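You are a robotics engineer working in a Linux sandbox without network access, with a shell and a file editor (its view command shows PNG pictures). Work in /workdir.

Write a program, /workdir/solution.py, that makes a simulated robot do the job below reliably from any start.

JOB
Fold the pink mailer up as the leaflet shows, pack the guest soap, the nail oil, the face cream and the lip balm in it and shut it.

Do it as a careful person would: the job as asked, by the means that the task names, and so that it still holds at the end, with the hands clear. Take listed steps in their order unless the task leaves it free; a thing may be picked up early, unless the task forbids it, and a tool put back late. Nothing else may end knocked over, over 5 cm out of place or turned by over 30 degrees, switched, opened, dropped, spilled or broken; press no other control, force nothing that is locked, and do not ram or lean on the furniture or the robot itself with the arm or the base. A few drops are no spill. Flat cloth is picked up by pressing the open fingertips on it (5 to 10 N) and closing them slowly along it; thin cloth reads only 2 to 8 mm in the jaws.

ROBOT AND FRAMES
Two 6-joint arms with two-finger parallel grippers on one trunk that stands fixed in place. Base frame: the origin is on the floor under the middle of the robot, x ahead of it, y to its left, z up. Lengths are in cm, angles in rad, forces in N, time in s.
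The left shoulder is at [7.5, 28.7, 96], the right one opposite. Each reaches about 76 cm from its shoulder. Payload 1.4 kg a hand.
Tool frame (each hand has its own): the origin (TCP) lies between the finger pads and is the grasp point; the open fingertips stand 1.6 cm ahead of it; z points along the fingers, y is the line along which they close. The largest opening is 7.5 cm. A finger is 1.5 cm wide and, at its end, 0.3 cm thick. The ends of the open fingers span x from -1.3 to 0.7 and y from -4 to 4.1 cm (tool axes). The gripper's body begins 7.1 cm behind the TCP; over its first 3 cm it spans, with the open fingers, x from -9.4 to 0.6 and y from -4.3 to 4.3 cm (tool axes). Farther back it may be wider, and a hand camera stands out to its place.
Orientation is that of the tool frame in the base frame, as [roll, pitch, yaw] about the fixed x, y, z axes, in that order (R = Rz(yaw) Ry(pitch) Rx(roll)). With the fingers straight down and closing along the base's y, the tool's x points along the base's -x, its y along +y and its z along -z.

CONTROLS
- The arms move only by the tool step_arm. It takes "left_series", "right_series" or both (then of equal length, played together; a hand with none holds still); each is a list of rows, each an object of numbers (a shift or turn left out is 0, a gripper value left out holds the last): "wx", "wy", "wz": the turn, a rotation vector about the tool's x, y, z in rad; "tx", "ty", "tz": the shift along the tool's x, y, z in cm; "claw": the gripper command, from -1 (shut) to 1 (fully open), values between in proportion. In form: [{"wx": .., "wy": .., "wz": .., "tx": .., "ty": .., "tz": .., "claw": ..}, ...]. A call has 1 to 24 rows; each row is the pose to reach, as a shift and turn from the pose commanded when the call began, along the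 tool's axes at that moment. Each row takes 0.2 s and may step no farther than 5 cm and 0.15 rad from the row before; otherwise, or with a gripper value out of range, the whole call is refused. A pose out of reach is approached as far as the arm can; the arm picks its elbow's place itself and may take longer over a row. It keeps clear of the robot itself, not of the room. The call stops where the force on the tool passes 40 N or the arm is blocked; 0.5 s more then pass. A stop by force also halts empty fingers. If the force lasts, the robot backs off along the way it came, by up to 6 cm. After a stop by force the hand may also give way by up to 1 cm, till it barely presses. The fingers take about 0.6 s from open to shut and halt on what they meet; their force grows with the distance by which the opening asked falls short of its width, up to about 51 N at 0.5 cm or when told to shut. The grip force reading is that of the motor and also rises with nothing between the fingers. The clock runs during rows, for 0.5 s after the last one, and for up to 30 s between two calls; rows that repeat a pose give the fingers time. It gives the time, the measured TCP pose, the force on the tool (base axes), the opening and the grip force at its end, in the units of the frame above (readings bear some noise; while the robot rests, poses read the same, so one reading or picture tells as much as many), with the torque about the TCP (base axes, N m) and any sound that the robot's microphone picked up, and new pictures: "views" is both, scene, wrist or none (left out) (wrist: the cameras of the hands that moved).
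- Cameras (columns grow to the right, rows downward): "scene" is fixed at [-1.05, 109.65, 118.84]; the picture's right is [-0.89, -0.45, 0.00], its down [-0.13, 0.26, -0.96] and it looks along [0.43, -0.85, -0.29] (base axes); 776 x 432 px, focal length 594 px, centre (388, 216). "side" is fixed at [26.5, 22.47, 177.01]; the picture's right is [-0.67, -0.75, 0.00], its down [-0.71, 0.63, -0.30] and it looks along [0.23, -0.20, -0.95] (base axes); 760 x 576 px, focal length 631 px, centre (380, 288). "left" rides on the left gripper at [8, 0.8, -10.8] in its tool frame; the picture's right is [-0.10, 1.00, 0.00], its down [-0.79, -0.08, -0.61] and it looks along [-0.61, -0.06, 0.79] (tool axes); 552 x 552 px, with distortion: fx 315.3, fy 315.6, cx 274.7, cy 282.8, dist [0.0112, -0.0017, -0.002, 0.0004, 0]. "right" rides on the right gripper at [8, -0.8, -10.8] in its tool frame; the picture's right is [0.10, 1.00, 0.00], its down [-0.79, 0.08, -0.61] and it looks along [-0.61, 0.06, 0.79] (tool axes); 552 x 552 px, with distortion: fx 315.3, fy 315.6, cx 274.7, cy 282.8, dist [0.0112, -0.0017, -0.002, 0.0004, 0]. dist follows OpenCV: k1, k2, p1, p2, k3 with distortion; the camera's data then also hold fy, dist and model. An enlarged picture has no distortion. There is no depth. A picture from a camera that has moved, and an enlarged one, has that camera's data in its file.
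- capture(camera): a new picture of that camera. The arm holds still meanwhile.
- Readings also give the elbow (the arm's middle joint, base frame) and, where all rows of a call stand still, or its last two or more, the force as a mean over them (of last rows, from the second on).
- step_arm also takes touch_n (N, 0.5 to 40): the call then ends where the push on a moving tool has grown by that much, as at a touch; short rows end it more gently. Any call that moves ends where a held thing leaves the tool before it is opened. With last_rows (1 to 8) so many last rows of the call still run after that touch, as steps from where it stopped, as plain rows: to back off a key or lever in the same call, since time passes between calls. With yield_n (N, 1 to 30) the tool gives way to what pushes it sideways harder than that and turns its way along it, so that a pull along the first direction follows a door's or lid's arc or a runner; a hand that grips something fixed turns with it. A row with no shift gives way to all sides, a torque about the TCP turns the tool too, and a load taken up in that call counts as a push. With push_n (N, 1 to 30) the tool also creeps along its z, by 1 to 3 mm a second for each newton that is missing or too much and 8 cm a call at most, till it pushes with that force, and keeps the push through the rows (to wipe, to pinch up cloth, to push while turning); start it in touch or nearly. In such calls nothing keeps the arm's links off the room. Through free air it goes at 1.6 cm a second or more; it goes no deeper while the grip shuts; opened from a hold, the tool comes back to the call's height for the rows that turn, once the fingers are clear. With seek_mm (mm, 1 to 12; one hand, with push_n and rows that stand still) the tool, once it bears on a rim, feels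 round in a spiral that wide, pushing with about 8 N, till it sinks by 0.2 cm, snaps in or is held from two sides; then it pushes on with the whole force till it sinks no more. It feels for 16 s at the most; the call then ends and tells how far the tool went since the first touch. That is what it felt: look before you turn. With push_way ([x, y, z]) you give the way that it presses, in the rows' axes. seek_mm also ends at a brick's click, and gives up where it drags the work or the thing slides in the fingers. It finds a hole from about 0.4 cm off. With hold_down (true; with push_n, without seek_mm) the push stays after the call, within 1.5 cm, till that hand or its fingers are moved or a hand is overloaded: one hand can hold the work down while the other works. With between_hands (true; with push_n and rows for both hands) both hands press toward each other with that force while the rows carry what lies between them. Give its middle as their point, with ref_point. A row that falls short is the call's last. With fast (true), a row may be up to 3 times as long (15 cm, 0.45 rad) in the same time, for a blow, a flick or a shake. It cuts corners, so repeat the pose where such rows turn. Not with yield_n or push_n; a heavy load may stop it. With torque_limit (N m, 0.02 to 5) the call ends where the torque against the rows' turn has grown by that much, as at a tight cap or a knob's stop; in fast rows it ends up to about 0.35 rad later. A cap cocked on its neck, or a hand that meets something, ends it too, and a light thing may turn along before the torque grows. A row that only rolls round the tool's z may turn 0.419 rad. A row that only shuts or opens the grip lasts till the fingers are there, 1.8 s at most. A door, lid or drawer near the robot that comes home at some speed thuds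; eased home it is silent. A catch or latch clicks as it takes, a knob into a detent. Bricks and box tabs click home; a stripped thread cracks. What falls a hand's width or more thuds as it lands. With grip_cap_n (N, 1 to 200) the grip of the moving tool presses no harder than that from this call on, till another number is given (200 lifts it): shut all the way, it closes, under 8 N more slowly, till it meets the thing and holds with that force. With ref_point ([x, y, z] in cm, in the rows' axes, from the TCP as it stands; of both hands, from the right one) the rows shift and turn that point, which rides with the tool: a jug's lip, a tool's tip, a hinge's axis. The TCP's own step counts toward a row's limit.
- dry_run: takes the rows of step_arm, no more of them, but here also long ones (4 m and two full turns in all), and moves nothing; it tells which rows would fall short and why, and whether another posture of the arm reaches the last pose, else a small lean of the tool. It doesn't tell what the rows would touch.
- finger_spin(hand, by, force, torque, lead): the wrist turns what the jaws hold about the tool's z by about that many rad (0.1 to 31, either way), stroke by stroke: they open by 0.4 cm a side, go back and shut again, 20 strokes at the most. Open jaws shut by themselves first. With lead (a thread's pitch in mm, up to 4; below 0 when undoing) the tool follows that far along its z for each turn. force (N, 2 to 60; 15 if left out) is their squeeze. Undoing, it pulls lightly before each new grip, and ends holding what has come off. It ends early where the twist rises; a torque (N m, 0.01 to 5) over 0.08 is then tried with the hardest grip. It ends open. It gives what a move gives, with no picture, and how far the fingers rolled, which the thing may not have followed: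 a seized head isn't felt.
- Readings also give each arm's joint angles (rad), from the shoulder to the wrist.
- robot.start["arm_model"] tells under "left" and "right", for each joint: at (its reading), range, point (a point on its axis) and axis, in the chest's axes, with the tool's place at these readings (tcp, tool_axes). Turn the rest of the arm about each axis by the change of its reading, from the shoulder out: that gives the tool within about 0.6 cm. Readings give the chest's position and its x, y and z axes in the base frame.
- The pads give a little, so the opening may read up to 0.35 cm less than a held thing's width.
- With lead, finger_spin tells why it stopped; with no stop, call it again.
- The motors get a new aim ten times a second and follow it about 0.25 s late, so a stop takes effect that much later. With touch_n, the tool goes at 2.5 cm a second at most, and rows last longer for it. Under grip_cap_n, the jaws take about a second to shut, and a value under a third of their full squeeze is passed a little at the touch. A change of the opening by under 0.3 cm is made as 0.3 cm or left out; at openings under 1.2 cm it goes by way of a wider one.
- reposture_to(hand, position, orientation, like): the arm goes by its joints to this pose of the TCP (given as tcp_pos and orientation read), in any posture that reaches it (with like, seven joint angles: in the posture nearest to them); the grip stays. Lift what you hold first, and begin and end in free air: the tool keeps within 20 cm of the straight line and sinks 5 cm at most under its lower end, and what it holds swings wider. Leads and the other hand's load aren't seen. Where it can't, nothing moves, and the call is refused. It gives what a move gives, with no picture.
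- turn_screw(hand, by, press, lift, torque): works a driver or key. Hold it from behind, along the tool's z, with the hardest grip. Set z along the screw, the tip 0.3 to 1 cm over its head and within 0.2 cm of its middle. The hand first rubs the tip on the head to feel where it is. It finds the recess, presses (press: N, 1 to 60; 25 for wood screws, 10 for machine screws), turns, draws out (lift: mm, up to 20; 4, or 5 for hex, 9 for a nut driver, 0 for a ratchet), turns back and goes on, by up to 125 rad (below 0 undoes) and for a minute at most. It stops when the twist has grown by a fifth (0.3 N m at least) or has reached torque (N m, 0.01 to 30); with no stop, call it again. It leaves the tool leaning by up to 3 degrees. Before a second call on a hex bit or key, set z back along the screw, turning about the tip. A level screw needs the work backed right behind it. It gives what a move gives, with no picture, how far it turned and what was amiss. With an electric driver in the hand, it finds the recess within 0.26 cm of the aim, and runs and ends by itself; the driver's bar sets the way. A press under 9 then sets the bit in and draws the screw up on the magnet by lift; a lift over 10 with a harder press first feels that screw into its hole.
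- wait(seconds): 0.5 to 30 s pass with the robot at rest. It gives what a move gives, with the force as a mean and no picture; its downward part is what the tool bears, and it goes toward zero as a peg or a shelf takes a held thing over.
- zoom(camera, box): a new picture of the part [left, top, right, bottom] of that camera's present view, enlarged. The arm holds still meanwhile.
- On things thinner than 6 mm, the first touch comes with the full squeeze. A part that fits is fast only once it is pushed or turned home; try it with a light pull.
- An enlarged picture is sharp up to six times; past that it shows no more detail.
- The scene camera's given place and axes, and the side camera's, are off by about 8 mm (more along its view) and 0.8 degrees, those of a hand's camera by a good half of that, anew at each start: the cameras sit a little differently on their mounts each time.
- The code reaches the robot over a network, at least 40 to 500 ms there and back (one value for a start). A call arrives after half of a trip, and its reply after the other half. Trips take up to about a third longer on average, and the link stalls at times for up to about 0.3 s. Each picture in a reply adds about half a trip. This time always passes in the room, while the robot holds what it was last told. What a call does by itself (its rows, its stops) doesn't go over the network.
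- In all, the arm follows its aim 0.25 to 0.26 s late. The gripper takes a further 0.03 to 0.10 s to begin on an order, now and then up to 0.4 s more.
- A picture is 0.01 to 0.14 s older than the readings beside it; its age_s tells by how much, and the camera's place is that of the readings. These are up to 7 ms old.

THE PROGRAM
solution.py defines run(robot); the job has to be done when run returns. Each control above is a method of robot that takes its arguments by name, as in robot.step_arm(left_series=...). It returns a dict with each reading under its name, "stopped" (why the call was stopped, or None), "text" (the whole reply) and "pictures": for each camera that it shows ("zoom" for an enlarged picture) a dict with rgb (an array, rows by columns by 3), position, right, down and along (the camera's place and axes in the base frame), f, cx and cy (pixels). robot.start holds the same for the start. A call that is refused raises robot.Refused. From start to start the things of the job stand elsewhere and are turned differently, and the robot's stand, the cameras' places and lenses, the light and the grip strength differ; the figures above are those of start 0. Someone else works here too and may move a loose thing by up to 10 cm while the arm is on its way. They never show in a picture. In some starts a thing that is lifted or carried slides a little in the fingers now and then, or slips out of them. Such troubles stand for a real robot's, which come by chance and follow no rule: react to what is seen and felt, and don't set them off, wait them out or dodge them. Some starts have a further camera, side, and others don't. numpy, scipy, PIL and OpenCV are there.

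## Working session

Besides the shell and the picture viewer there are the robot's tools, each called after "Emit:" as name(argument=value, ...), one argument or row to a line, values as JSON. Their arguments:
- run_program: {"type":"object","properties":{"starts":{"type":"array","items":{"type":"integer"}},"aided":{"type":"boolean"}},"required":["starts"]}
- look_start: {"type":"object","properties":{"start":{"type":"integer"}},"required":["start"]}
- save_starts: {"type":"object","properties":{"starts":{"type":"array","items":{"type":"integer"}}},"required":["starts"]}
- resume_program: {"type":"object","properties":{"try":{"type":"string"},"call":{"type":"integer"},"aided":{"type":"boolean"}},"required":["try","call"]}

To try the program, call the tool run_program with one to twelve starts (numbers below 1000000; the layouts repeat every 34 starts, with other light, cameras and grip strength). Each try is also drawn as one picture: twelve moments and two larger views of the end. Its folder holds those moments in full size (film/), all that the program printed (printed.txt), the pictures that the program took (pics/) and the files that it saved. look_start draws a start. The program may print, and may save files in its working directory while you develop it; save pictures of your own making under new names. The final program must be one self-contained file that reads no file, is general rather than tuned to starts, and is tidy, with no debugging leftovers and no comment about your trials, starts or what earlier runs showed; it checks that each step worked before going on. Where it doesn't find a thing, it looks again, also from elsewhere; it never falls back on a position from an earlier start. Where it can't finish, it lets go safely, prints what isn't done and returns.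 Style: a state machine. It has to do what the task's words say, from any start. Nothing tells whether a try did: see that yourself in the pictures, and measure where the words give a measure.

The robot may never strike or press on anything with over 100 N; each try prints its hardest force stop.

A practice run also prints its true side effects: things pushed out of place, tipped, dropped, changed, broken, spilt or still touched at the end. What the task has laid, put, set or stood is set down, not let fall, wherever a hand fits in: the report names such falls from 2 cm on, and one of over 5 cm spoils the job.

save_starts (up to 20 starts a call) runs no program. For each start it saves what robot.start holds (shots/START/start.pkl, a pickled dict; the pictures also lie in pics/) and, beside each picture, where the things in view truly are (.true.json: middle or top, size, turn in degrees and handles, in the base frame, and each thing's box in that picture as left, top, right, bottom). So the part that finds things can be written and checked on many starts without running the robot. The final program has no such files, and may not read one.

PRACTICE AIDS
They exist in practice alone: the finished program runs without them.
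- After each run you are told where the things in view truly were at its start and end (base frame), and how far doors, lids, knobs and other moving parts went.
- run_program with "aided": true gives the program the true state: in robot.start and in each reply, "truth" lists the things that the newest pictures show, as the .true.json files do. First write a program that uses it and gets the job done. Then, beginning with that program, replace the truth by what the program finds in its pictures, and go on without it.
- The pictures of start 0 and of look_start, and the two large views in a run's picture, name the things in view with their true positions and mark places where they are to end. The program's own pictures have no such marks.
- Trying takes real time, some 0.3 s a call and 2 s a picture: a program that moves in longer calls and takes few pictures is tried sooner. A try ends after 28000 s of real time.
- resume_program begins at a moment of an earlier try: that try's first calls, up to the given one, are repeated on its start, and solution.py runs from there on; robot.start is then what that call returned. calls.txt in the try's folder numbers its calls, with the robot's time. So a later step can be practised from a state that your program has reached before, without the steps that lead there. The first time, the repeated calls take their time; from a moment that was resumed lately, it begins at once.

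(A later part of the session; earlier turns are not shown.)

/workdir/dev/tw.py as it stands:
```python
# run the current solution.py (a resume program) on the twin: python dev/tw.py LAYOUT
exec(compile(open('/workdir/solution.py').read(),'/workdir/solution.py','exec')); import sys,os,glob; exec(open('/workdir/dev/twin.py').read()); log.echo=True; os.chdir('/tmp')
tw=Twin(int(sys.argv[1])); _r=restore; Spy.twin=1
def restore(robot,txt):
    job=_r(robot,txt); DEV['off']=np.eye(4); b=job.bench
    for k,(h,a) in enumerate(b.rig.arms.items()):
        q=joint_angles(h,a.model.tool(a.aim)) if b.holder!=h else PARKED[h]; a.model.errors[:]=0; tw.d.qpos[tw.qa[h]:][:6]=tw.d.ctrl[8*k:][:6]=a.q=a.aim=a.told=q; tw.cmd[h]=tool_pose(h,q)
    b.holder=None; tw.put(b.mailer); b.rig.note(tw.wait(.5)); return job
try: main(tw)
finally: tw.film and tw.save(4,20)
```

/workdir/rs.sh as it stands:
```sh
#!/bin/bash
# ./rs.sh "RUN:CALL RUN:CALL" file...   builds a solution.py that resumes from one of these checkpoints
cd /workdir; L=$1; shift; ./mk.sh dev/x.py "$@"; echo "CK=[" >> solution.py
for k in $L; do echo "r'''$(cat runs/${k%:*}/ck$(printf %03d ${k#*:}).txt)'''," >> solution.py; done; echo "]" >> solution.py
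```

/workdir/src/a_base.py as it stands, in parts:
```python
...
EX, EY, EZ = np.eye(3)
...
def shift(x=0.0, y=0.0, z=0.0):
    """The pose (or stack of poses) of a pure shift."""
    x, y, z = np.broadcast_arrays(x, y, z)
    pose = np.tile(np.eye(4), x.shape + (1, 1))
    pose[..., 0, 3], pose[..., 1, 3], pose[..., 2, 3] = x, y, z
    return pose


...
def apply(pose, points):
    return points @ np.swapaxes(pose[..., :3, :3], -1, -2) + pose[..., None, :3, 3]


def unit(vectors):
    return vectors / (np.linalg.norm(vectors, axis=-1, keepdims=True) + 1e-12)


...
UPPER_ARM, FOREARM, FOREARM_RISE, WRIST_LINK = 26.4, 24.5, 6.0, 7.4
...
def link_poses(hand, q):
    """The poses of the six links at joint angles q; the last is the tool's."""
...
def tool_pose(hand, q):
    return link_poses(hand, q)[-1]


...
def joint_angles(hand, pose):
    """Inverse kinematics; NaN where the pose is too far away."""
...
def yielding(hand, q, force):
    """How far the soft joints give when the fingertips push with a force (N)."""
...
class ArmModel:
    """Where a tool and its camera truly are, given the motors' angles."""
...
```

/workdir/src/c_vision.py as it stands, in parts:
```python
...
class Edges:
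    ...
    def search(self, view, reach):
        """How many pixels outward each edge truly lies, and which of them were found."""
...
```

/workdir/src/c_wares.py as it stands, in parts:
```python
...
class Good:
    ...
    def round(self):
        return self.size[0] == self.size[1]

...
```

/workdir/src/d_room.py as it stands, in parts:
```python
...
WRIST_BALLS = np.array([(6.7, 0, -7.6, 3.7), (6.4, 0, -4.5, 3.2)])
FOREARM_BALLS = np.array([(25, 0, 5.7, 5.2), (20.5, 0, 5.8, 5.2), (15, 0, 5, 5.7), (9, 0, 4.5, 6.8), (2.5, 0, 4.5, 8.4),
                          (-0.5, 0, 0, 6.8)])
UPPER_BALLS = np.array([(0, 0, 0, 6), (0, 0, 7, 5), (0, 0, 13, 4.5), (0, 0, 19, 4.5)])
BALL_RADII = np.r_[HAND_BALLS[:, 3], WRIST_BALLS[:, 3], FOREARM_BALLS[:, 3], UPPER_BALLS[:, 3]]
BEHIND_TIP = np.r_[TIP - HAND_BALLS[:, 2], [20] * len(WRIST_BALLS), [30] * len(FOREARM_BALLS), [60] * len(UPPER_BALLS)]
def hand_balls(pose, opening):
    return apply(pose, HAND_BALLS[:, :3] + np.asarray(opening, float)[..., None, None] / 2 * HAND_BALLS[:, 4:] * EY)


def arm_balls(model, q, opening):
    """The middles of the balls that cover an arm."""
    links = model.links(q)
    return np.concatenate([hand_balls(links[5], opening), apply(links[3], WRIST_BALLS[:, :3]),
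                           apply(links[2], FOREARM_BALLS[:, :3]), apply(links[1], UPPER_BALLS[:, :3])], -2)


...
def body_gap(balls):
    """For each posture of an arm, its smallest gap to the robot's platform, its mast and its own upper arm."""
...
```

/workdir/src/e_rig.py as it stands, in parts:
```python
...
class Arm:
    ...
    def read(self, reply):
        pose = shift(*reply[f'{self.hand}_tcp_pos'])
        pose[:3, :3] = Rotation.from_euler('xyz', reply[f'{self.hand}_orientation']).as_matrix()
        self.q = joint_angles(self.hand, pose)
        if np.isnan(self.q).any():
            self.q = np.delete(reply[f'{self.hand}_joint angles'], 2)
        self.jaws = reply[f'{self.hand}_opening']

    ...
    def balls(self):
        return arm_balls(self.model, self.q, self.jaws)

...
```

```bash
cd /workdir && cat src/e_rig.py; for s in 0 1 2 3 4; do grep -h "\[call" runs/054_start$s/log.txt | grep -v heard | sed 's/approached as far as the arm can//' | awk '!seen[substr($0,16,90)]++' | head -4 | cut -c1-200; done
```

```text
# ---------------------------------------------------------------- moving

class Arm:
    """One arm's model, what it was last told, and points around the thing that it carries (in the tool frame)."""

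    def __init__(self, hand, start):
        self.hand = hand
        self.read(start)
        picture = start['pictures'][hand]
        camera = shift(*picture['position'])
        camera[:3, :3] = Rotation.from_matrix(np.array([picture[k] for k in ('right', 'down', 'along')]).T).as_matrix()
        self.model = ArmModel(hand, inv(tool_pose(hand, self.q)) @ camera)
        self.balance = WhiteBalance()
        self.lags = [np.array([0.25, 0.84, 0.49, 0.55, 0.46, 0.44]) * DEG]
        self.opening, self.load = self.jaws, None
        self.forget_aim()

    def read(self, reply):
        pose = shift(*reply[f'{self.hand}_tcp_pos'])
        pose[:3, :3] = Rotation.from_euler('xyz', reply[f'{self.hand}_orientation']).as_matrix()
        self.q = joint_angles(self.hand, pose)
        if np.isnan(self.q).any():
            self.q = np.delete(reply[f'{self.hand}_joint angles'], 2)
        self.jaws = reply[f'{self.hand}_opening']

    def forget_aim(self):
        self.aim, self.told, self.way, self.adrift = self.q, self.q, np.zeros(6), True

    @property
    def pose(self):
        return self.model.tool(self.q, self.way)

    def loaded_pose(self, force):
        return self.model.tool(self.q - UNREAD_GIVE * yielding(self.hand, self.q, force), self.way)

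    @property
    def aimed_pose(self):
        return self.model.tool(self.aim)

    def balls(self):
        return arm_balls(self.model, self.q, self.jaws)

    def orders(self, path):
        """The angles to ask for along a path: each joint is led by as much as its friction holds it back."""
        lead = np.median(self.lags, 0) - self.model.errors[ArmModel.BACKLASH]
        orders = []
        for q in path:
            self.way = np.where(np.abs(q - self.aim) > 2e-4, np.sign(q - self.aim), self.way)
            self.aim = q
            orders.append(np.clip(q + lead * self.way, JOINT_LOW + 0.01, JOINT_HIGH - 0.01))
        return np.array(orders)


def strides(poses):
    """The shift and the turn from each pose to the next."""
    six = as_six(inv(poses[:-1]) @ poses[1:])
    return np.linalg.norm(six[:, :3], axis=1), np.linalg.norm(six[:, 3:], axis=1)


def subdivided(rows, counts):
    """The rows after the first, with each step cut into so many equal ones."""
    return np.concatenate([np.linspace(a, b, int(n) + 1)[1:] for a, b, n in zip(rows[:-1], rows[1:], counts)])


class Rig:
    """Moves the arms along true poses and takes views."""

    def __init__(self, robot):
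        self.robot = robot
        self.arms = {hand: Arm(hand, robot.start) for hand in SIDE}
        self.room = Room()
        self.random = np.random.default_rng(0)
        self.reply = robot.start
        self.clicks = 0

    def note(self, reply):
        self.reply = reply
        self.clicks += sum(line.count('click') for line in reply['text'].splitlines() if line.startswith('heard'))
        for arm in self.arms.values():
            arm.read(reply)

    def view(self, hand, picture=None):
        arm = self.arms[hand]
        picture = picture or self.robot.capture(camera=hand)['pictures'][hand]
        balls = np.r_[np.c_[arm.balls(), BALL_RADII + 0.35][BEHIND_TIP < 10],
                      np.c_[self.arms[OTHER[hand]].balls(), BALL_RADII + 0.5]]
        return View(picture, arm.balance, hand, arm.q, arm.way, arm.model.camera(arm.q, arm.way), balls)

    def wait(self, seconds):
        self.note(self.robot.wait(seconds=float(seconds)))

    def play(self, paths):
        """Runs paths of rows (six joint angles and the opening), one for each hand that moves."""
        length, orders = max(len(path) for path in paths.values()), {}
        for hand, path in paths.items():
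            path = np.asarray(path)[np.minimum(np.arange(length), len(path) - 1)]
            if joint_room(path[:, :6]).min() < -0.03:
                raise Trouble(f'the {hand} arm cannot reach')
            orders[hand] = np.c_[self.arms[hand].orders(path[:, :6]), path[:, 6]]
        orders = {hand: orders.get(hand, np.tile([*arm.told, arm.opening], (length, 1))) for hand, arm in self.arms.items()}
        while any(len(rows) for rows in orders.values()):
            orders = self.step(orders)

    def step(self, orders):
        """Makes one call out of the first of these orders and returns those that are left."""
        orders = {hand: np.r_[[[*self.arms[hand].told, self.arms[hand].opening]], rows] for hand, rows in orders.items()}
        far, turned = np.max([strides(tool_pose(hand, rows[:, :6])) for hand, rows in orders.items()], 0)
        orders = {hand: subdivided(rows, np.ceil(np.maximum(far / 4.6, turned / 0.14) + 1e-6)) for hand, rows in orders.items()}
        series, done = {}, 24
        for hand, rows in orders.items():
            arm, rows = self.arms[hand], rows[:done]
            moves = as_six(inv(tool_pose(hand, arm.told)) @ tool_pose(hand, rows[:, :6]))
            claws = np.clip(2 * rows[:, 6] / WIDE - 1, -1, 1)
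            series[f'{hand}_series'] = [dict(zip(('tx', 'ty', 'tz', 'wx', 'wy', 'wz', 'claw'), map(float, row)))
                                        for row in np.c_[moves, claws]]
            arm.told, arm.opening = rows[-1, :6], rows[-1, 6]
        self.note(self.robot.step_arm(**series))
        if self.reply['stopped'] or 'hand out of reach' in self.reply['text']:
            lost_touch = re.search(r'row (\d+).*held thing left', self.reply['stopped'] or '')
            if not lost_touch:
                for arm in self.arms.values():
                    arm.forget_aim()
                raise Trouble(f'a move was cut short: {self.reply["stopped"] or "out of reach"}')
            done = int(lost_touch[1]) - 1
            for arm in self.arms.values():
                arm.told, arm.adrift = arm.q, True
        return {hand: rows[done:] for hand, rows in orders.items()}

    def grip(self, hand, opening, force):
        """Moves the fingers alone; from now on they squeeze no harder than this force."""
        self.arms[hand].opening = opening
        rows = [{'claw': float(2 * opening / WIDE - 1)}] * 6
        self.note(self.robot.step_arm(**{f'{hand}_series': rows}, grip_cap_n=float(force)))
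        if self.reply['stopped']:
            for arm in self.arms.values():
                arm.told, arm.adrift = arm.q, True

    def clearance(self, hand, q, opening, things=()):
        """For each posture, the smallest gap of the arm and its load to the room, the other arm and the things."""
        arm = self.arms[hand]
        balls = arm_balls(arm.model, q, opening)
        gaps = [self.room.gaps(balls).min(-1), body_gap(balls), gap_between(balls, self.arms[OTHER[hand]].balls()) - 1.5]
        gaps += [(thing.distance(balls) - BALL_RADII).min(-1) for thing in things]
        if arm.load is not None:
            gaps += [thing.distance(apply(arm.model.tool(q), arm.load)).min(-1) for thing in things]
        return np.min(gaps, 0)

    def detour(self, hand, ends, size):
        """Random postures between two ends: the hand draws back from each, and swings out by about this much."""
        model = self.arms[hand].model
        up, back = self.random.uniform(0, [[8], [10]], (2, 2)) * self.random.integers(0, 2, (2, 2))
        drawn = shift(z=up) @ model.tool(ends) @ shift(z=-back)
        near = model.joints(drawn)
        far = model.joints(shift(*size * (self.random.normal(0, 6, (2, 3)) + [-5, 3 * SIDE[hand], 7]).T) @ drawn)
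        far = far + self.random.uniform(0, 0.4) * (far[::-1] - far) * self.random.integers(0, 2, (2, 1))
        vias = np.r_[near[:1], far, near[1:]]
        return np.r_[ends[:1], np.clip(vias[np.isfinite(vias).all(1)], JOINT_LOW + 0.06, JOINT_HIGH - 0.06), ends[1:]]

    def route(self, hand, goal, opening, things=(), margin=1.5):
        """Rows through free air to a goal; the fingers take their new opening half way."""
        if joint_room(goal) < 0:
            raise Trouble(f'the {hand} arm cannot reach')
        ends, end_openings = np.array([self.arms[hand].aim, goal]), [self.arms[hand].jaws, opening]
        end_gaps = self.clearance(hand, ends, end_openings, things)
        best, shortest, attempts = None, np.inf, 1500
        for attempt in itertools.takewhile(lambda count: count < attempts, itertools.count()):
            stops = self.detour(hand, ends, self.random.uniform(0, min(0.4 + attempt / 40, 1.8))) if attempt else ends
            fine = np.r_[stops[:1], subdivided(stops, [12] * (len(stops) - 1))]
            far, turned = strides(tool_pose(hand, fine))
            time = np.r_[0, np.cumsum(np.maximum(far / 3.0, turned / 0.11) + 1e-6)]
            if time[-1] < shortest:
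                ticks = np.linspace(0, time[-1], 2 * int(np.ceil(time[-1])) + 1)
                path = np.array([np.interp(ticks, time, column) for column in fine.T]).T
                openings = np.where(ticks < 0.5 * time[-1], *end_openings)
                needed = np.minimum(margin, np.minimum(end_gaps[0] + 0.3 * ticks, end_gaps[1] + 0.3 * ticks[::-1]) - 0.3)
                if (self.clearance(hand, path, openings, things) >= needed).all():
                    best = np.c_[path, np.where(ticks < 0.5 * time[-1], self.arms[hand].opening, opening)][2::2]
                    shortest, attempts = time[-1], min(attempts, attempt + 25 * bool(attempt))
        if best is None:
            raise Trouble(f'the {hand} arm finds no free way')
        return best

    def travel(self, hand, goal, opening=None, things=(), margin=1.5):
        arm = self.arms[hand]
        rows = self.route(hand, goal, arm.opening if opening is None else opening, things, margin)
        self.play({hand: np.r_[rows, rows[-1:]]})
        if not arm.adrift and len(rows) > 4:
            arm.lags.append((arm.told - arm.q) * arm.way)
        self.anchor(hand)

    def anchor(self, hand):
        """Rows count from the pose last commanded; after one fell short, that pose is set anew."""
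        arm = self.arms[hand]
        if arm.adrift:
            pose = tool_pose(hand, arm.told)
            with contextlib.suppress(self.robot.Refused):
                self.note(self.robot.reposture_to(
                    hand=hand, position=pose[:3, 3].tolist(), like=np.insert(arm.told, 2, 0).tolist(),
                    orientation=Rotation.from_matrix(pose[:3, :3]).as_euler('xyz').tolist()))
                arm.adrift = False

    def viewpoints(self, hand, target, distance, things=(), wanted=40):
        """Free postures from which the hand's camera sees the target over the fingers, from as far as it takes."""
        model, found = self.arms[hand].model, np.zeros((0, 6))
        bearing = np.arctan2(target[1] - 30 * SIDE[hand], target[0] - 6)
        for far in distance * 1.18**np.arange(1, 7):
            pitch, lean, roll = self.random.uniform([-60, -40, -100], [25, 40, 100], (1500, 3)).T * DEG
            tools = turn(EZ, bearing) @ turn(EY, pitch) @ turn(EX, lean) @ turn(EZ, roll) @ DOWN
            sight = self.random.uniform(0.75 * far, far, (1500, 1)) * unit(EZ - self.random.uniform(0.2, 0.48, (1500, 1)) * EY)
            aimed = apply(tools @ model.camera_mount, sight[:, None])[:, 0]
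            q = model.joints(shift(*(target - aimed).T) @ tools)
            q = q[ease(q) > 0.1][:8 * wanted]
            if len(q):
                found = np.r_[found, q[self.clearance(hand, q, WIDE, things) > 3.5]]
            if len(found) >= wanted:
                break
        if not len(found):
            raise Trouble(f'the {hand} hand cannot look there')
        return found

    def in_sight(self, cameras, points):
        """Which of the points each camera shows, above the fingers or between them."""
        local = apply(inv(cameras), points)
        x, y = np.moveaxis(local[..., :2] / np.maximum(local[..., 2:], 1), -1, 0)
        return (np.abs(x) < 0.83) & (y > -0.83) & (y < np.where(np.abs(x) < 0.27, 0.7, -0.08))

    def face(self, hand, target, distance, things=(), rate=None):
        """Turns a hand's camera on a target, from the pose that rates best or else from a steep one with a wide view."""
        arm = self.arms[hand]
        q = self.viewpoints(hand, target, distance, things)[:120]
        cameras, around = arm.model.camera(q), target + distance / 3 * turn(EZ, np.arange(0, 6.2, 0.4))[:, :3, 0]
        scores = rate(cameras) if rate else unit(cameras[:, :3, 3] - target)[:, 2] + self.in_sight(cameras, around).mean(1) / 3
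        self.travel(hand, q[np.argmax(scores - 0.08 * np.abs(q - arm.aim).max(1))], WIDE, things, 2.5)
   [call 140 ] left hand out of reach, : row 20 (row 20: the arm would meet the robot's body; short by 1.1 cm and 0.017 rad)
   [call 166 ] left hand out of reach, : row 6 (row 6: the arm would meet the robot's body; short by 0.4 cm and 0.0 rad)
   [call 371 ] left hand out of reach, : row 15 (row 15: the arm would meet the robot's body; short by 0.6 cm and 0.017 rad)
   [call 372 ] left hand out of reach, : row 5 (row 5: the arm would meet the robot's body; short by 1.2 cm and 0.017 rad)
   [call 374 ] right hand out of reach, : row 11 (row 11: joint 4 at its end (1 is at the shoulder); short by 0.4 cm and 0.052 rad)
   [call 253 ] left hand out of reach, : row 20 (row 20: the arm would meet the robot's body; short by 0.4 cm and 0.0 rad)
   [call 255 ] right hand out of reach, : row 8 (row 8: joint 4 at its end (1 is at the shoulder); short by 2.7 cm and 0.07 rad)
   [call 265 ] left hand out of reach, : row 24 (row 24: the arm would meet the robot's body; short by 1.9 cm and 0.035 rad)
   [call 151 ] right hand out of reach, : row 8 (row 8: the arm would meet the robot's body; short by 1.2 cm and 0.035 rad)
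   [call 152 ] right hand out of reach, : row 5 (row 5: the arm would meet the robot's body; short by 1.5 cm and 0.0 rad)
   [call 153 ] right hand out of reach, : row 1 (row 1: the arm would meet the robot's body; short by 3.7 cm and 0.087 rad)
   [call 159 ] right hand out of reach, : row 1 (row 1: the arm would meet the robot's body; short by 3.1 cm and 0.122 rad)
```

```bash
cd /workdir && cat dev/dbg.py | cut -c1-260 | head -70; ls runs/054_start15 | sed 's/[0-9]\+/N/' | sort | uniq -c; sed -n '155,158p' runs/054_start15/calls.txt | cut -c1-300
```

```text
import pickle
np.set_printoptions(precision=2, suppress=True, linewidth=200)
def log(*a):
    if log.echo: print(*a)
    else:
        with open('log.txt','a') as f: print(*a,file=f)
log.echo=False
class Spy:
    """counts calls, keeps truth"""
    def __init__(s, robot): s.r=robot; s.start=robot.start; s.n=0; s.truth=robot.start.get('truth'); s.Refused=robot.Refused; s.t=0
    def __getattr__(s, k):
        f=getattr(s.r,k)
        def g(**kw):
            s.n+=1; r=f(**kw)
            if r.get('pictures'): s.truth=r.get('truth')
            s.t=r.get('time_s',s.t)
            for l in r['text'].split('\n'):
                if any(w in l.lower() for w in ('sound','heard','click','thud','short')): log('   [call',s.n,']',l[:200])
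            return r
        return g
_view=Rig.view
def _saving_view(self, hand, picture=None):
    picture = picture or self.robot.capture(camera=hand)['pictures'][hand]
    v=_view(self,hand,picture); p=dict(picture); p['rgb']=cv2.imencode('.jpg',p['rgb'],[cv2.IMWRITE_JPEG_QUALITY,97,cv2.IMWRITE_JPEG_SAMPLING_FACTOR,cv2.IMWRITE_JPEG_SAMPLING_FACTOR_444])[1]
    if not getattr(self.robot,'twin',0) == 1:
        pickle.dump(dict(pic=p,hand=hand,q=v.q,way=v.way,pose=v.pose,own=self.arms[hand].balls(),other=self.arms[OTHER[hand]].balls(),counts=self.arms[hand].balance.counts,truth=self.robot.truth,jaws=self.arms[hand].jaws),open(f'view{self.robot.n:03d}{hand[0]}
    return v
Rig.view=_saving_view
Spy.twin=0
def true_place(truth):
    T={t['name']:t for t in truth or []}
    if 'pink mailer' not in T: return None
    m=T['pink mailer']; A=[];B=[]
    for n,p in (('front wall',(-5.68,0)),('back wall',(5.68,0)),('right outer wall',(0,-9.33)),('left outer wall',(0,9.33))):
        if 'pink mailer '+n in T: A.append(complex(*p)); B.append(complex(*T['pink mailer '+n]['pivot'][:2]))
    if len(A)<2: return np.array([*m['centre'][:2],wrap((m['yaw']+90)*DEG)])
    A=np.array(A+[0]);B=np.array(B+[complex(*m['centre'][:2])]); yaw=np.angle(((B-B.mean())*np.conj(A-A.mean())).sum()); c=B.mean()-A.mean()*np.exp(1j*yaw)
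    return np.array([c.real,c.imag,yaw])
TN={'front wall':'front','back wall':'back','lid':'lid','tuck flap':'tuck'}
for _s in SIDE: TN.update({f'{_s} front ear':f'{_s} front ear',f'{_s} back ear':f'{_s} back ear',f'{_s} outer wall':f'{_s} outer',f'{_s} wall top':f'{_s} top',f'{_s} inner wall':f'{_s} inner',f'{_s} lid wing':f'{_s} wing'})
def true_angles(truth): return {TN[t['name'][12:]]:t['now'] for t in truth or [] if 'now' in t and t['name'][12:] in TN}
def brief(d): return ' '.join(f"{''.join(w[0] for w in k.split()) if ' ' in k else k}={v:.0f}" for k,v in sorted(d.items(),key=lambda e:NAMES.index(e[0])) if abs(v)>=2.5)
def pp(p): return 'None' if p is None else f'({p[0]:.2f} {p[1]:.2f} {p[2]/DEG:.1f})'
def zoom(robot, cam, P, size):
    if not hasattr(zoom,'c'): zoom.c={}
    if cam not in zoom.c: zoom.c[cam]=robot.start['pictures'].get(cam) or robot.capture(camera=cam)['pictures'][cam]
    c=zoom.c[cam]; Q=np.array([c['right'],c['down'],c['along']])@(np.array(P)-c['position'])
    x,y=c['f']*Q[0]/Q[2]+c['cx'],c['f']*Q[1]/Q[2]+c['cy']; H,W=c['rgb'].shape[:2]
    w=c['f']*size/Q[2]/2; hh=w*H/W; x=min(max(x,w),W-w); y=min(max(y,hh),H-hh)
    return robot.zoom(camera=cam,box=[int(x-w),int(y-hh),int(x+w),int(y+hh)])
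def hzoom(rig,h,P,size):
    a=rig.arms[h]; c=rig.robot.start['pictures'].get(h) or dict(f=315,cx=276,cy=276); Q=apply(inv(a.model.camera(a.q,a.way)),np.array([P]))[0]
    x,y=c['f']*Q[0]/Q[2]+c['cx'],c['f']*Q[1]/Q[2]+c['cy']; w=c['f']*size/Q[2]/2; x,y=np.clip([x,y],w,552-w)
    return rig.robot.zoom(camera=h,box=[int(x-w),int(y-w),int(x+w),int(y+w)])

def pose_text(P): return f"{np.round((P@[0,0,TIP,1])[:3],1).tolist()} up{np.round(-P[:3,2]*10).astype(int).tolist()} cam{np.round(P[:3,0]*10).astype(int).tolist()}".replace(', ',',')
def plan_text(st,p): return f"   plan {p.hand} {p.score:.2f} {pose_text(st.keys[1].pose[p.way])}"+('' if p.hold is None else f" hold {pose_text(p.hold[0].keys[p.hold[0].pause].pose[p.hold[1]])}")
      1 calls.txt
      7 ckN.txt
      1 film
      1 film.png
      1 log.txt
     22 lookN.pkl
      1 pics
      1 printed.txt
      1 solution.py
     19 viewNl.pkl
     24 viewNr.pkl
155 416.9 s capture
156 419.5 s step_arm
157 421.1 s step_arm
158 421.9 s step_arm
```

```bash
cd /workdir && sed -n '20,210p' src/a_base.py
```

```text
# ---------------------------------------------------------------- geometry

EX, EY, EZ = np.eye(3)
DEG = np.pi / 180
TABLE = 74.0


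def shift(x=0.0, y=0.0, z=0.0):
    """The pose (or stack of poses) of a pure shift."""
    x, y, z = np.broadcast_arrays(x, y, z)
    pose = np.tile(np.eye(4), x.shape + (1, 1))
    pose[..., 0, 3], pose[..., 1, 3], pose[..., 2, 3] = x, y, z
    return pose


def turn(axis, angle):
    """The pose (or stack of poses) of a turn about a unit axis through the origin."""
    x, y, z = axis
    cross = np.array([[0, -z, y, 0], [z, 0, -x, 0], [-y, x, 0, 0], [0, 0, 0, 0]], float)
    angle = np.asarray(angle, float)[..., None, None]
    return np.eye(4) + np.sin(angle) * cross + (1 - np.cos(angle)) * (cross @ cross)


def nudge(six):
    """The pose of a shift and a rotation vector."""
    pose = shift(*six[:3])
    pose[:3, :3] = Rotation.from_rotvec(six[3:]).as_matrix()
    return pose


def as_six(pose):
    """The shift and rotation vector of a pose (or stack of poses)."""
    return np.concatenate([pose[..., :3, 3], Rotation.from_matrix(pose[..., :3, :3]).as_rotvec()], -1)


def apply(pose, points):
    return points @ np.swapaxes(pose[..., :3, :3], -1, -2) + pose[..., None, :3, 3]


def unit(vectors):
    return vectors / (np.linalg.norm(vectors, axis=-1, keepdims=True) + 1e-12)


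def capped(vector, length):
    return unit(vector) * min(np.linalg.norm(vector), length)


def wrap(angle):
    return (angle + np.pi) % (2 * np.pi) - np.pi


def on_table(place):
    """The pose of a place (x, y, yaw) on the table."""
    place = np.asarray(place, float)
    return shift(place[..., 0], place[..., 1], TABLE) @ turn(EZ, place[..., 2])


inv = np.linalg.inv
DOWN = turn(EY, np.pi)


class Trouble(Exception):
    """A step could not be carried out."""


# ---------------------------------------------------------------- the arms

SIDE = {'left': 1.0, 'right': -1.0}
OTHER = {'left': 'right', 'right': 'left'}
JOINT_LOW = np.array([-2.583, -1.536, 0.42, -1.536, 0.2, -2.059])
JOINT_HIGH = np.array([3.019, 2.059, 2.75, 1.536, 2.94, 2.059])
JOINT_STIFFNESS = np.array([6600, 6600, 7050, 1030, 1030, 850])  # N cm for each rad
UNREAD_GIVE = 0.06  # the share of a joint's give that its motor does not see
UPPER_ARM, FOREARM, FOREARM_RISE, WRIST_LINK = 26.4, 24.5, 6.0, 7.4
WRIST_TO_TCP = np.array([4.4, 0.0, 16.63])
TIP = 1.6
WIDE = 7.5


def link_poses(hand, q):
    """The poses of the six links at joint angles q; the last is the tool's."""
    s = SIDE[hand]
    q = np.moveaxis(np.asarray(q, float), -1, 0)
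    steps = (shift(6, 30 * s, 96) @ turn(EZ, -s * q[0]),
             shift(2) @ turn(EY, q[1]),
             shift(z=UPPER_ARM) @ turn(EY, q[2] - np.pi / 2),
             shift(FOREARM, 0, FOREARM_RISE) @ turn(EY, q[3] - np.pi / 2),
             shift(z=-WRIST_LINK) @ turn(EX, s * (q[4] - np.pi / 2)),
             turn(EZ, s * q[5]) @ DOWN @ shift(*WRIST_TO_TCP))
    return list(itertools.accumulate(steps, np.matmul))


def tool_pose(hand, q):
    return link_poses(hand, q)[-1]


def tip_of(pose):
    return pose[..., :3, 3] + TIP * pose[..., :3, 2]


def joint_angles(hand, pose):
    """Inverse kinematics; NaN where the pose is too far away."""
    s = SIDE[hand]
    wrist = (pose @ shift(*-WRIST_TO_TCP))[..., :3, 3] - [6, 30 * s, 96]
    bearing = np.arctan2(wrist[..., 1], wrist[..., 0])
    m = turn(EZ, -bearing) @ pose @ DOWN
    pitch = np.arctan2(m[..., 0, 2], m[..., 2, 2])
    lean = -np.arcsin(np.clip(m[..., 1, 2], -1, 1))
    roll = np.arctan2(m[..., 1, 0], m[..., 1, 1])
    out = np.hypot(wrist[..., 0], wrist[..., 1]) - 2 + WRIST_LINK * np.sin(pitch)
    up = wrist[..., 2] + WRIST_LINK * np.cos(pitch)
    span, fore = np.hypot(out, up), np.hypot(FOREARM, FOREARM_RISE)
    with np.errstate(invalid='ignore'):
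        shoulder = np.arctan2(out, up) - np.arccos((UPPER_ARM**2 + span**2 - fore**2) / (2 * UPPER_ARM * span))
        elbow = np.arccos((span**2 - UPPER_ARM**2 - fore**2) / (2 * UPPER_ARM * fore))
    elbow = elbow + np.arctan2(FOREARM_RISE, FOREARM)
    return np.stack([-s * bearing, shoulder, elbow, pitch - shoulder - elbow + np.pi, s * lean + np.pi / 2, s * roll], -1)


def joint_room(q):
    """How far (rad) the joints are from their nearest limit."""
    return np.nan_to_num(np.minimum(q - JOINT_LOW, JOINT_HIGH - q), nan=-9.0).min(-1)


def ease(q, elbow=0.85):
    """Like joint_room, but a stretched arm, which is less exact, counts as a limit too."""
    return np.fmin(joint_room(q), q[..., 2] - elbow)


def gravity_torques(hand, q):
    """The torques (N m) that the arm's weight puts on its joints."""
    links = link_poses(hand, q)
    at = [link[..., :3, 3] for link in links]
    masses = ((1, (at[1] + at[2]) / 2, 1.24), (2, (at[2] + at[3]) / 2, 0.85), (3, (at[3] + at[4]) / 2, 0.46),
              (4, at[4], 0.35), (4, at[4] + 6 * links[5][..., :3, 2], 0.7))
    torques = np.zeros(np.shape(q))
    for j in range(1, 5):
        axis = links[j][..., :3, 1] if j < 4 else SIDE[hand] * links[j][..., :3, 0]
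        lever = sum(mass * (middle - at[j]) for link, middle, mass in masses if link >= j)
        torques[..., j] = 0.0981 * (lever[..., 0] * axis[..., 1] - lever[..., 1] * axis[..., 0])
    return torques


def yielding(hand, q, force):
    """How far the soft joints give when the fingertips push with a force (N)."""
    links, s = link_poses(hand, q), SIDE[hand]
    axes = np.stack([link[..., :3, :3] @ axis for link, axis in zip(links, (-s * EZ, EY, EY, EY, s * EX, -s * EZ))], -2)
    pivots = np.stack([link[..., :3, 3] for link in links[:5] + links[4:5]], -2)
    moves = np.cross(axes, apply(links[5], TIP * EZ[None]) - pivots)
    return (moves * np.asarray(force)[..., None, :]).sum(-1) / JOINT_STIFFNESS


class ArmModel:
    """Where a tool and its camera truly are, given the motors' angles."""

    OFFSET, SAG, PLAY, BACKLASH, FOOT, MOUNT = (slice(k, k + 6) for k in range(0, 36, 6))
    USUAL = np.r_[np.zeros(6), np.array([0, .05, .05, .35, .35, 0, 0, .05, 0, .1, .22, 0,
                                         -.17, -.04, 0, -.04, -.07, -.03]) * DEG, 0, 0, 0, 0, -DEG, 0, np.zeros(6)]
    SPREAD = np.r_[np.array([.4, .7, .7, 2.5, 2, 2, .001, .04, .05, .15, .15, .001, .001, .05, .03, .1, .1, .001,
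                             .08, .04, .03, .05, .06, .06]) * DEG,
                   1, .4, .8, .6 * DEG, .6 * DEG, .3 * DEG, .6, .6, .6, .4 * DEG, .4 * DEG, .5 * DEG]

    def __init__(self, hand, camera_mount):
        self.hand = hand
        self.camera_mount = camera_mount
        self.errors = self.USUAL.copy()

    def _foot(self, errors):
        foot = shift(6, 30 * SIDE[self.hand], 90)
        return foot @ nudge(errors[self.FOOT]) @ inv(foot)

    def _bend(self, q, errors):
        load = gravity_torques(self.hand, q)
        return errors[self.OFFSET] + errors[self.SAG] * load + errors[self.PLAY] * np.tanh(load / 0.1)

    def links(self, q, way=0.0, errors=None):
        errors = self.errors if errors is None else errors
        foot = self._foot(errors)
        return [foot @ link for link in link_poses(self.hand, q + self._bend(q, errors) + errors[self.BACKLASH] * way)]

    def tool(self, q, way=0.0):
        return self.links(q, way)[-1]

    def camera(self, q, way=0.0, errors=None):
        errors = self.errors if errors is None else errors
        return self.links(q, way, errors)[-1] @ self.camera_mount @ nudge(errors[self.MOUNT])

    def joints(self, pose):
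        """The motor angles that bring the tool to a true pose."""
        true = joint_angles(self.hand, inv(self._foot(self.errors)) @ pose)
        return true - self._bend(true - self.errors[self.OFFSET], self.errors)
```

```bash
cd /workdir && cat dev/ck.py; ls dev; cat > /tmp/g.py <<'E'
import glob,pickle
exec(''.join(open(f).read() for f in sorted(glob.glob('src/[a-j]_*.py'))))
np.set_printoptions(precision=2,suppress=True,linewidth=200)
d=pickle.load(open('dev/guard.pkl','rb')); print(type(d),len(d)); print(d[0] if isinstance(d,list) else {k:np.shape(v) for k,v in d.items()})
def parts(balls):
    x, y, z = np.moveaxis(balls, -1, 0)
    platform = np.hypot(np.maximum(x - 15.5, 0), np.maximum(np.abs(z - 86) - 4, 0))-BALL_RADII
    shoulder, upward = balls[..., -4:-3, :], unit(balls[..., -1:, :] - balls[..., -4:-3, :])
    along = np.clip(((balls - shoulder) * upward).sum(-1, keepdims=True), 0, UPPER_ARM)
    ua = np.linalg.norm(balls - shoulder - along * upward, axis=-1) - 5.5-BALL_RADII
    mast=np.hypot(x + 1, y) - 4-BALL_RADII
    m=BEHIND_TIP<30
    return [(n,round(a.min(),1),int(a.argmin()),np.round(balls[a.argmin()],1)) for n,a in (('plat',np.where(m,platform,99)),('ua',np.where(m,ua,99)),('mast',mast))]
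for f in ('runs/054_start15/view155r.pkl','runs/054_start4/view150r.pkl'):
    v=pickle.load(open(f,'rb')); q=joint_angles('right',shift(z=-3)@tool_pose('right',v['q']))
    for F in (0,6,9.5,12.7,19):
        t=q+yielding('right',q,-F*EZ); print(F,t,parts(arm_balls(ArmModel('right',np.eye(4)),t,v['jaws'])))
E
python /tmp/g.py
```

```text
# exec this after ./rs.sh: gives tw,b on the twin
exec(open('/workdir/dev/tw.py').read().split('try: main')[0].replace('int(sys.argv[1])','LAYOUT'))
job=DEV["job"]=restore(tw,CK); b=job.bench
def survive(design,m,*a):
    add=Stroke.add; out=[]
    def add2(s,**k): add(s,**k); out.append(int((s.gaps>0).sum()))
    Stroke.add=add2; st=design(m,b.rig.random,*a); Stroke.add=add; print(design.__name__,out,'best gap',st.gaps.max().round(2)); return st
def fmap(st,places=((36,6),(42,8),(46,14),(40,22)),yaws=range(-60,70,20)):
    P=Planner(b.rig,st); t=time.time()
    print('        ',' '.join(f'{y:5d}' for y in yaws))
    for x,y in places:
        ps=[P.plan(np.array([x,y,a*DEG]),4) for a in yaws]; print(f'{x:3d} {y:3d} ',' '.join('    -' if p is None else f'{p.hand[0]}{-p.score:4.2f}' for p in ps))
armfit.py
armfit2.py
box.py
caldata.pkl
cam.py
ck.py
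dbg.py
devc.py
e1.py
e2.py
e3.py
e4.py
e5.py
e6.py
e7.py
e8.py
ed.py
f1.py
f2.py
f3.py
f4.py
f5.py
f6.py
f7.py
f8.py
f9.py
fake.py
g1.py
g2.py
guard.pkl
head.py
kin.py
m.py
off.py
p1.py
pnp.pkl
pnp.py
press.pkl
r.py
rooms.pkl
sheet.py
src_ctx11
sum.py
t0.py
t1.py
t2.py
t3.py
tool_starts.py
tw.py
twin.py
x.py
x_old.py
zs.py
<class 'list'> 1423
('left', 'right', array([ 0.74,  0.78,  1.16,  1.03,  1.42, -1.49]), np.float64(7.5), array([[ 0.15, -0.48,  1.97,  1.07,  1.82,  0.55],
       [ 0.49, -0.69,  2.22,  0.85,  2.06,  1.09],
       [ 0.84, -0.88,  2.46,  0.62,  2.31,  1.64],
       [ 0.95, -0.51,  2.19,  0.78,  2.34,  1.68],
       [ 1.06, -0.14,  1.92,  0.93,  2.37,  1.71],
       [ 1.08, -0.09,  1.88,  0.95,  2.37,  1.72],
       [ 1.09, -0.04,  1.85,  0.97,  2.37,  1.72],
       [ 1.11,  0.  ,  1.81,  0.99,  2.38,  1.73],
       [ 1.12,  0.05,  1.78,  1.  ,  2.38,  1.73],
       [ 1.13,  0.1 ,  1.75,  1.02,  2.38,  1.74],
       [ 1.15,  0.14,  1.71,  1.04,  2.39,  1.74],
       [ 1.16,  0.19,  1.68,  1.06,  2.39,  1.75],
       [ 1.18,  0.24,  1.64,  1.08,  2.39,  1.75],
       [ 1.19,  0.28,  1.61,  1.1 ,  2.4 ,  1.76],
       [ 1.2 ,  0.33,  1.58,  1.12,  2.4 ,  1.76],
       [ 1.22,  0.38,  1.54,  1.14,  2.4 ,  1.76],
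       [ 1.23,  0.42,  1.51,  1.16,  2.41,  1.77],
       [ 1.25,  0.47,  1.47,  1.18,  2.41,  1.77],
       [ 1.26,  0.52,  1.44,  1.2 ,  2.41,  1.78],
       [ 1.27,  0.57,  1.41,  1.21,  2.42,  1.78],
       [ 1.29,  0.61,  1.37,  1.23,  2.42,  1.79],
       [ 1.3 ,  0.66,  1.34,  1.25,  2.42,  1.79],
       [ 1.32,  0.71,  1.3 ,  1.27,  2.43,  1.8 ],
       [ 1.33,  0.75,  1.27,  1.29,  2.43,  1.8 ]]), np.float64(0.0), 'right hand would fall short: row 8, 9, 10, 11, 12, 13, 14, 15, 16, 17, 18, 19, 20, 21, 22, 23, 24 (row 8: the arm would meet the other arm; short by 0.5 cm and 0.017 rad; no clear posture reaches the last pose from here; it does with the tool turned by [0.367, 0.244, 0.279] rad about the base axes)')
0 [1.   0.7  1.85 0.32 2.17 1.22] [('plat', np.float64(3.6), 51, array([20.5,  5.9, 80.3])), ('ua', np.float64(22.5), 50, array([27.3,  3.2, 92.1])), ('mast', np.float64(9.5), 60, array([ 18.6,  -9.6, 116.7]))]
6 [1.   0.73 1.87 0.35 2.13 1.22] [('plat', np.float64(3.0), 51, array([19.1,  4.5, 78.9])), ('ua', np.float64(22.3), 50, array([26.9,  2.5, 90.3])), ('mast', np.float64(9.6), 60, array([ 19.1,  -9. , 115.8]))]
9.5 [1.   0.76 1.88 0.36 2.11 1.21] [('plat', np.float64(3.0), 51, array([18.2,  3.6, 78.2])), ('ua', np.float64(22.1), 50, array([26.6,  2. , 89.3])), ('mast', np.float64(9.6), 60, array([ 19.3,  -8.6, 115.2]))]
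12.7 [1.   0.77 1.89 0.38 2.09 1.21] [('plat', np.float64(3.1), 51, array([17.5,  2.8, 77.6])), ('ua', np.float64(22.0), 50, array([26.3,  1.5, 88.4])), ('mast', np.float64(9.7), 60, array([ 19.5,  -8.3, 114.7]))]
19 [1.   0.81 1.92 0.41 2.05 1.21] [('plat', np.float64(3.7), 51, array([16. ,  1.2, 76.6])), ('ua', np.float64(21.6), 50, array([25.7,  0.5, 86.7])), ('mast', np.float64(9.9), 60, array([ 19.9,  -7.7, 113.7]))]
0 [1.02 0.7  1.85 0.23 2.13 1.  ] [('plat', np.float64(2.9), 51, array([19.8,  4.9, 80.3])), ('ua', np.float64(22.8), 50, array([27.1,  4.1, 92.2])), ('mast', np.float64(9.1), 60, array([ 18.3,  -9.3, 116.6]))]
6 [1.02 0.74 1.87 0.27 2.1  1.  ] [('plat', np.float64(2.5), 51, array([18.4,  3.2, 78.9])), ('ua', np.float64(22.6), 50, array([26.6,  3.3, 90.2])), ('mast', np.float64(9.2), 60, array([ 18.7,  -8.7, 115.7]))]
9.5 [1.02 0.76 1.88 0.29 2.08 1.  ] [('plat', np.float64(2.6), 51, array([17.5,  2.2, 78.2])), ('ua', np.float64(22.4), 50, array([26.3,  2.7, 89.1])), ('mast', np.float64(9.2), 60, array([ 19. ,  -8.3, 115.1]))]
12.7 [1.02 0.78 1.9  0.31 2.06 1.  ] [('plat', np.float64(2.8), 51, array([16.8,  1.3, 77.7])), ('ua', np.float64(22.3), 50, array([26. ,  2.2, 88.2])), ('mast', np.float64(9.3), 60, array([ 19.2,  -8. , 114.5]))]
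19 [1.02 0.82 1.92 0.35 2.02 1.  ] [('plat', np.float64(3.5), 51, array([15.3, -0.4, 76.8])), ('ua', np.float64(21.9), 50, array([25.3,  1.2, 86.4])), ('mast', np.float64(9.5), 60, array([ 19.6,  -7.4, 113.5]))]
```

```bash
cd /workdir && cat > /tmp/g2.py <<'E'
exec(open('/tmp/g.py').read().split("for f in ('runs")[0].replace("print(d[0] if","(d[0] if"))
ok=[];bad=[]
for e in d:
    o,h,qo,oo,Q,op,txt=e
    m=re.search(r'fall short: row (\d+)',txt); k=int(m[1])-1 if m else len(Q)
    B=np.concatenate([hand_balls(tool_pose(h,Q),op),apply(link_poses(h,Q)[3],WRIST_BALLS[:,:3]),apply(link_poses(h,Q)[2],FOREARM_BALLS[:,:3]),apply(link_poses(h,Q)[1],UPPER_BALLS[:,:3])],-2)
    ok+=list(B[:k])
    if m and "robot's body" in txt.split(';')[0]: bad.append((B[k],txt.split('short by')[1][:8]))
ok=np.array(ok); print(len(ok),len(bad))
x,y,z=np.moveaxis(ok,-1,0); r=BALL_RADII; m=BEHIND_TIP<30
for z0 in range(60,96,2):
    row=[]
    for y0 in range(-50,50,10):
        s=(z>=z0)&(z<z0+2)&(y>=y0)&(y<y0+10)&m
        row.append(f'{(x-r)[s].min():5.1f}' if s.any() else '    -')
    print(z0,*row)
g=np.array([body_gap(b) for b,_ in bad]); print(np.sort(g)[::-1][:30]); print('ok gap pct',np.percentile(body_gap(ok),[0,.1,1,3]))
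for b,t in bad:
    if body_gap(b)>0: print(t,parts(b))
E
python /tmp/g2.py | cut -c1-220 | sed 's/np.float64//g;s/array//g'
```

```text
<class 'list'> 1423
23346 93
60     -     -     -     -     -     -     -     -     -     -
62     -     -     -     -     -     -     -     -     -     -
64     -     -     -     -     -     -     -     -     -     -
66     -     -     -     -     -     -     -     -     -     -
68     -     -     -     -  32.8  33.5     -     -     -     -
70     -     -     -  39.9  32.5  31.9  39.1     -     -     -
72     -     -  24.9  25.2  33.9  30.6  29.0  22.4     -     -
74     -     -  25.1  25.3  32.6  23.7  19.6  18.2     -     -
76     -     -  22.8  18.9  27.5  17.6  18.6  17.2     -     -
78     -  28.2  21.2  19.1  26.4  22.0  17.4  16.5  21.2     -
80     -  23.1  17.6  19.4  20.9  19.8  16.7  17.1  19.1     -
82  32.9  17.8  17.8  18.3  16.9  17.9  16.6  16.6  19.1     -
84  23.7  16.0  18.2  17.0  17.5  16.7  16.3  16.6  19.0     -
86  25.9  16.3  12.0  12.7  11.9  12.2  15.7  16.7  15.7  25.7
88  20.9  10.0  11.8  10.9  11.1  11.1  12.8  12.8  15.8  24.4
90  12.9   8.7  11.2   6.0   7.3   9.5  10.5  11.8  10.1  20.0
92  19.6  12.1  10.7   6.4   6.9   7.8   3.3   0.4  10.2  14.2
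94  15.7  13.4   9.3   3.5   4.4   3.6   3.6  10.8  11.6  13.8
[ 1.82  0.8   0.69  0.5   0.35  0.13 -0.01 -0.15 -0.2  -0.25 -0.29 -0.32 -0.4  -0.45 -0.48 -0.63 -0.71 -0.75 -0.75 -0.77 -1.1  -1.19 -1.21 -1.31 -1.4  -1.41 -1.42 -1.5  -1.5  -1.55]
ok gap pct [-3.4  -1.86  0.18  2.08]
 1.0 cm  [('plat', (0.4), 0, ([ 16. , -22.1,  82.3])), ('ua', (5.2), 51, ([ 13.8, -17.4,  97.4])), ('mast', (17.1), 51, ([ 13.8, -17.4,  97.4]))]
 0.6 cm  [('plat', (0.5), 3, ([ 16.1, -21.2,  84.8])), ('ua', (8.4), 42, ([ 21.3, -21.2,  93.5])), ('mast', (17.6), 60, ([ 20.4, -20.9, 121. ]))]
 0.9 cm  [('plat', (0.1), 27, ([16.7, 15.2, 90.3])), ('ua', (10.0), 33, ([16.8, 15.2, 91.9])), ('mast', (6.6), 51, ([10. ,  5.5, 95.8]))]
 1.3 cm  [('plat', (0.7), 51, ([16.4, 30.3, 92.2])), ('ua', (1.8), 51, ([16.4, 30.3, 92.2])), ('mast', (19.5), 0, ([16.5, 15.9, 85.3]))]
 0.3 cm  [('plat', (1.8), 9, ([17.4, 27.5, 80.9])), ('ua', (3.3), 51, ([17.8, 25.2, 94.9])), ('mast', (21.5), 62, ([ 8. , 30.2, 96. ]))]
 0.5 cm  [('plat', (0.8), 0, ([ 16.4, -24.2,  84.8])), ('ua', (6.7), 32, ([ 19.9, -26.2,  90.6])), ('mast', (21.1), 62, ([  8. , -29.7,  96. ]))]
```

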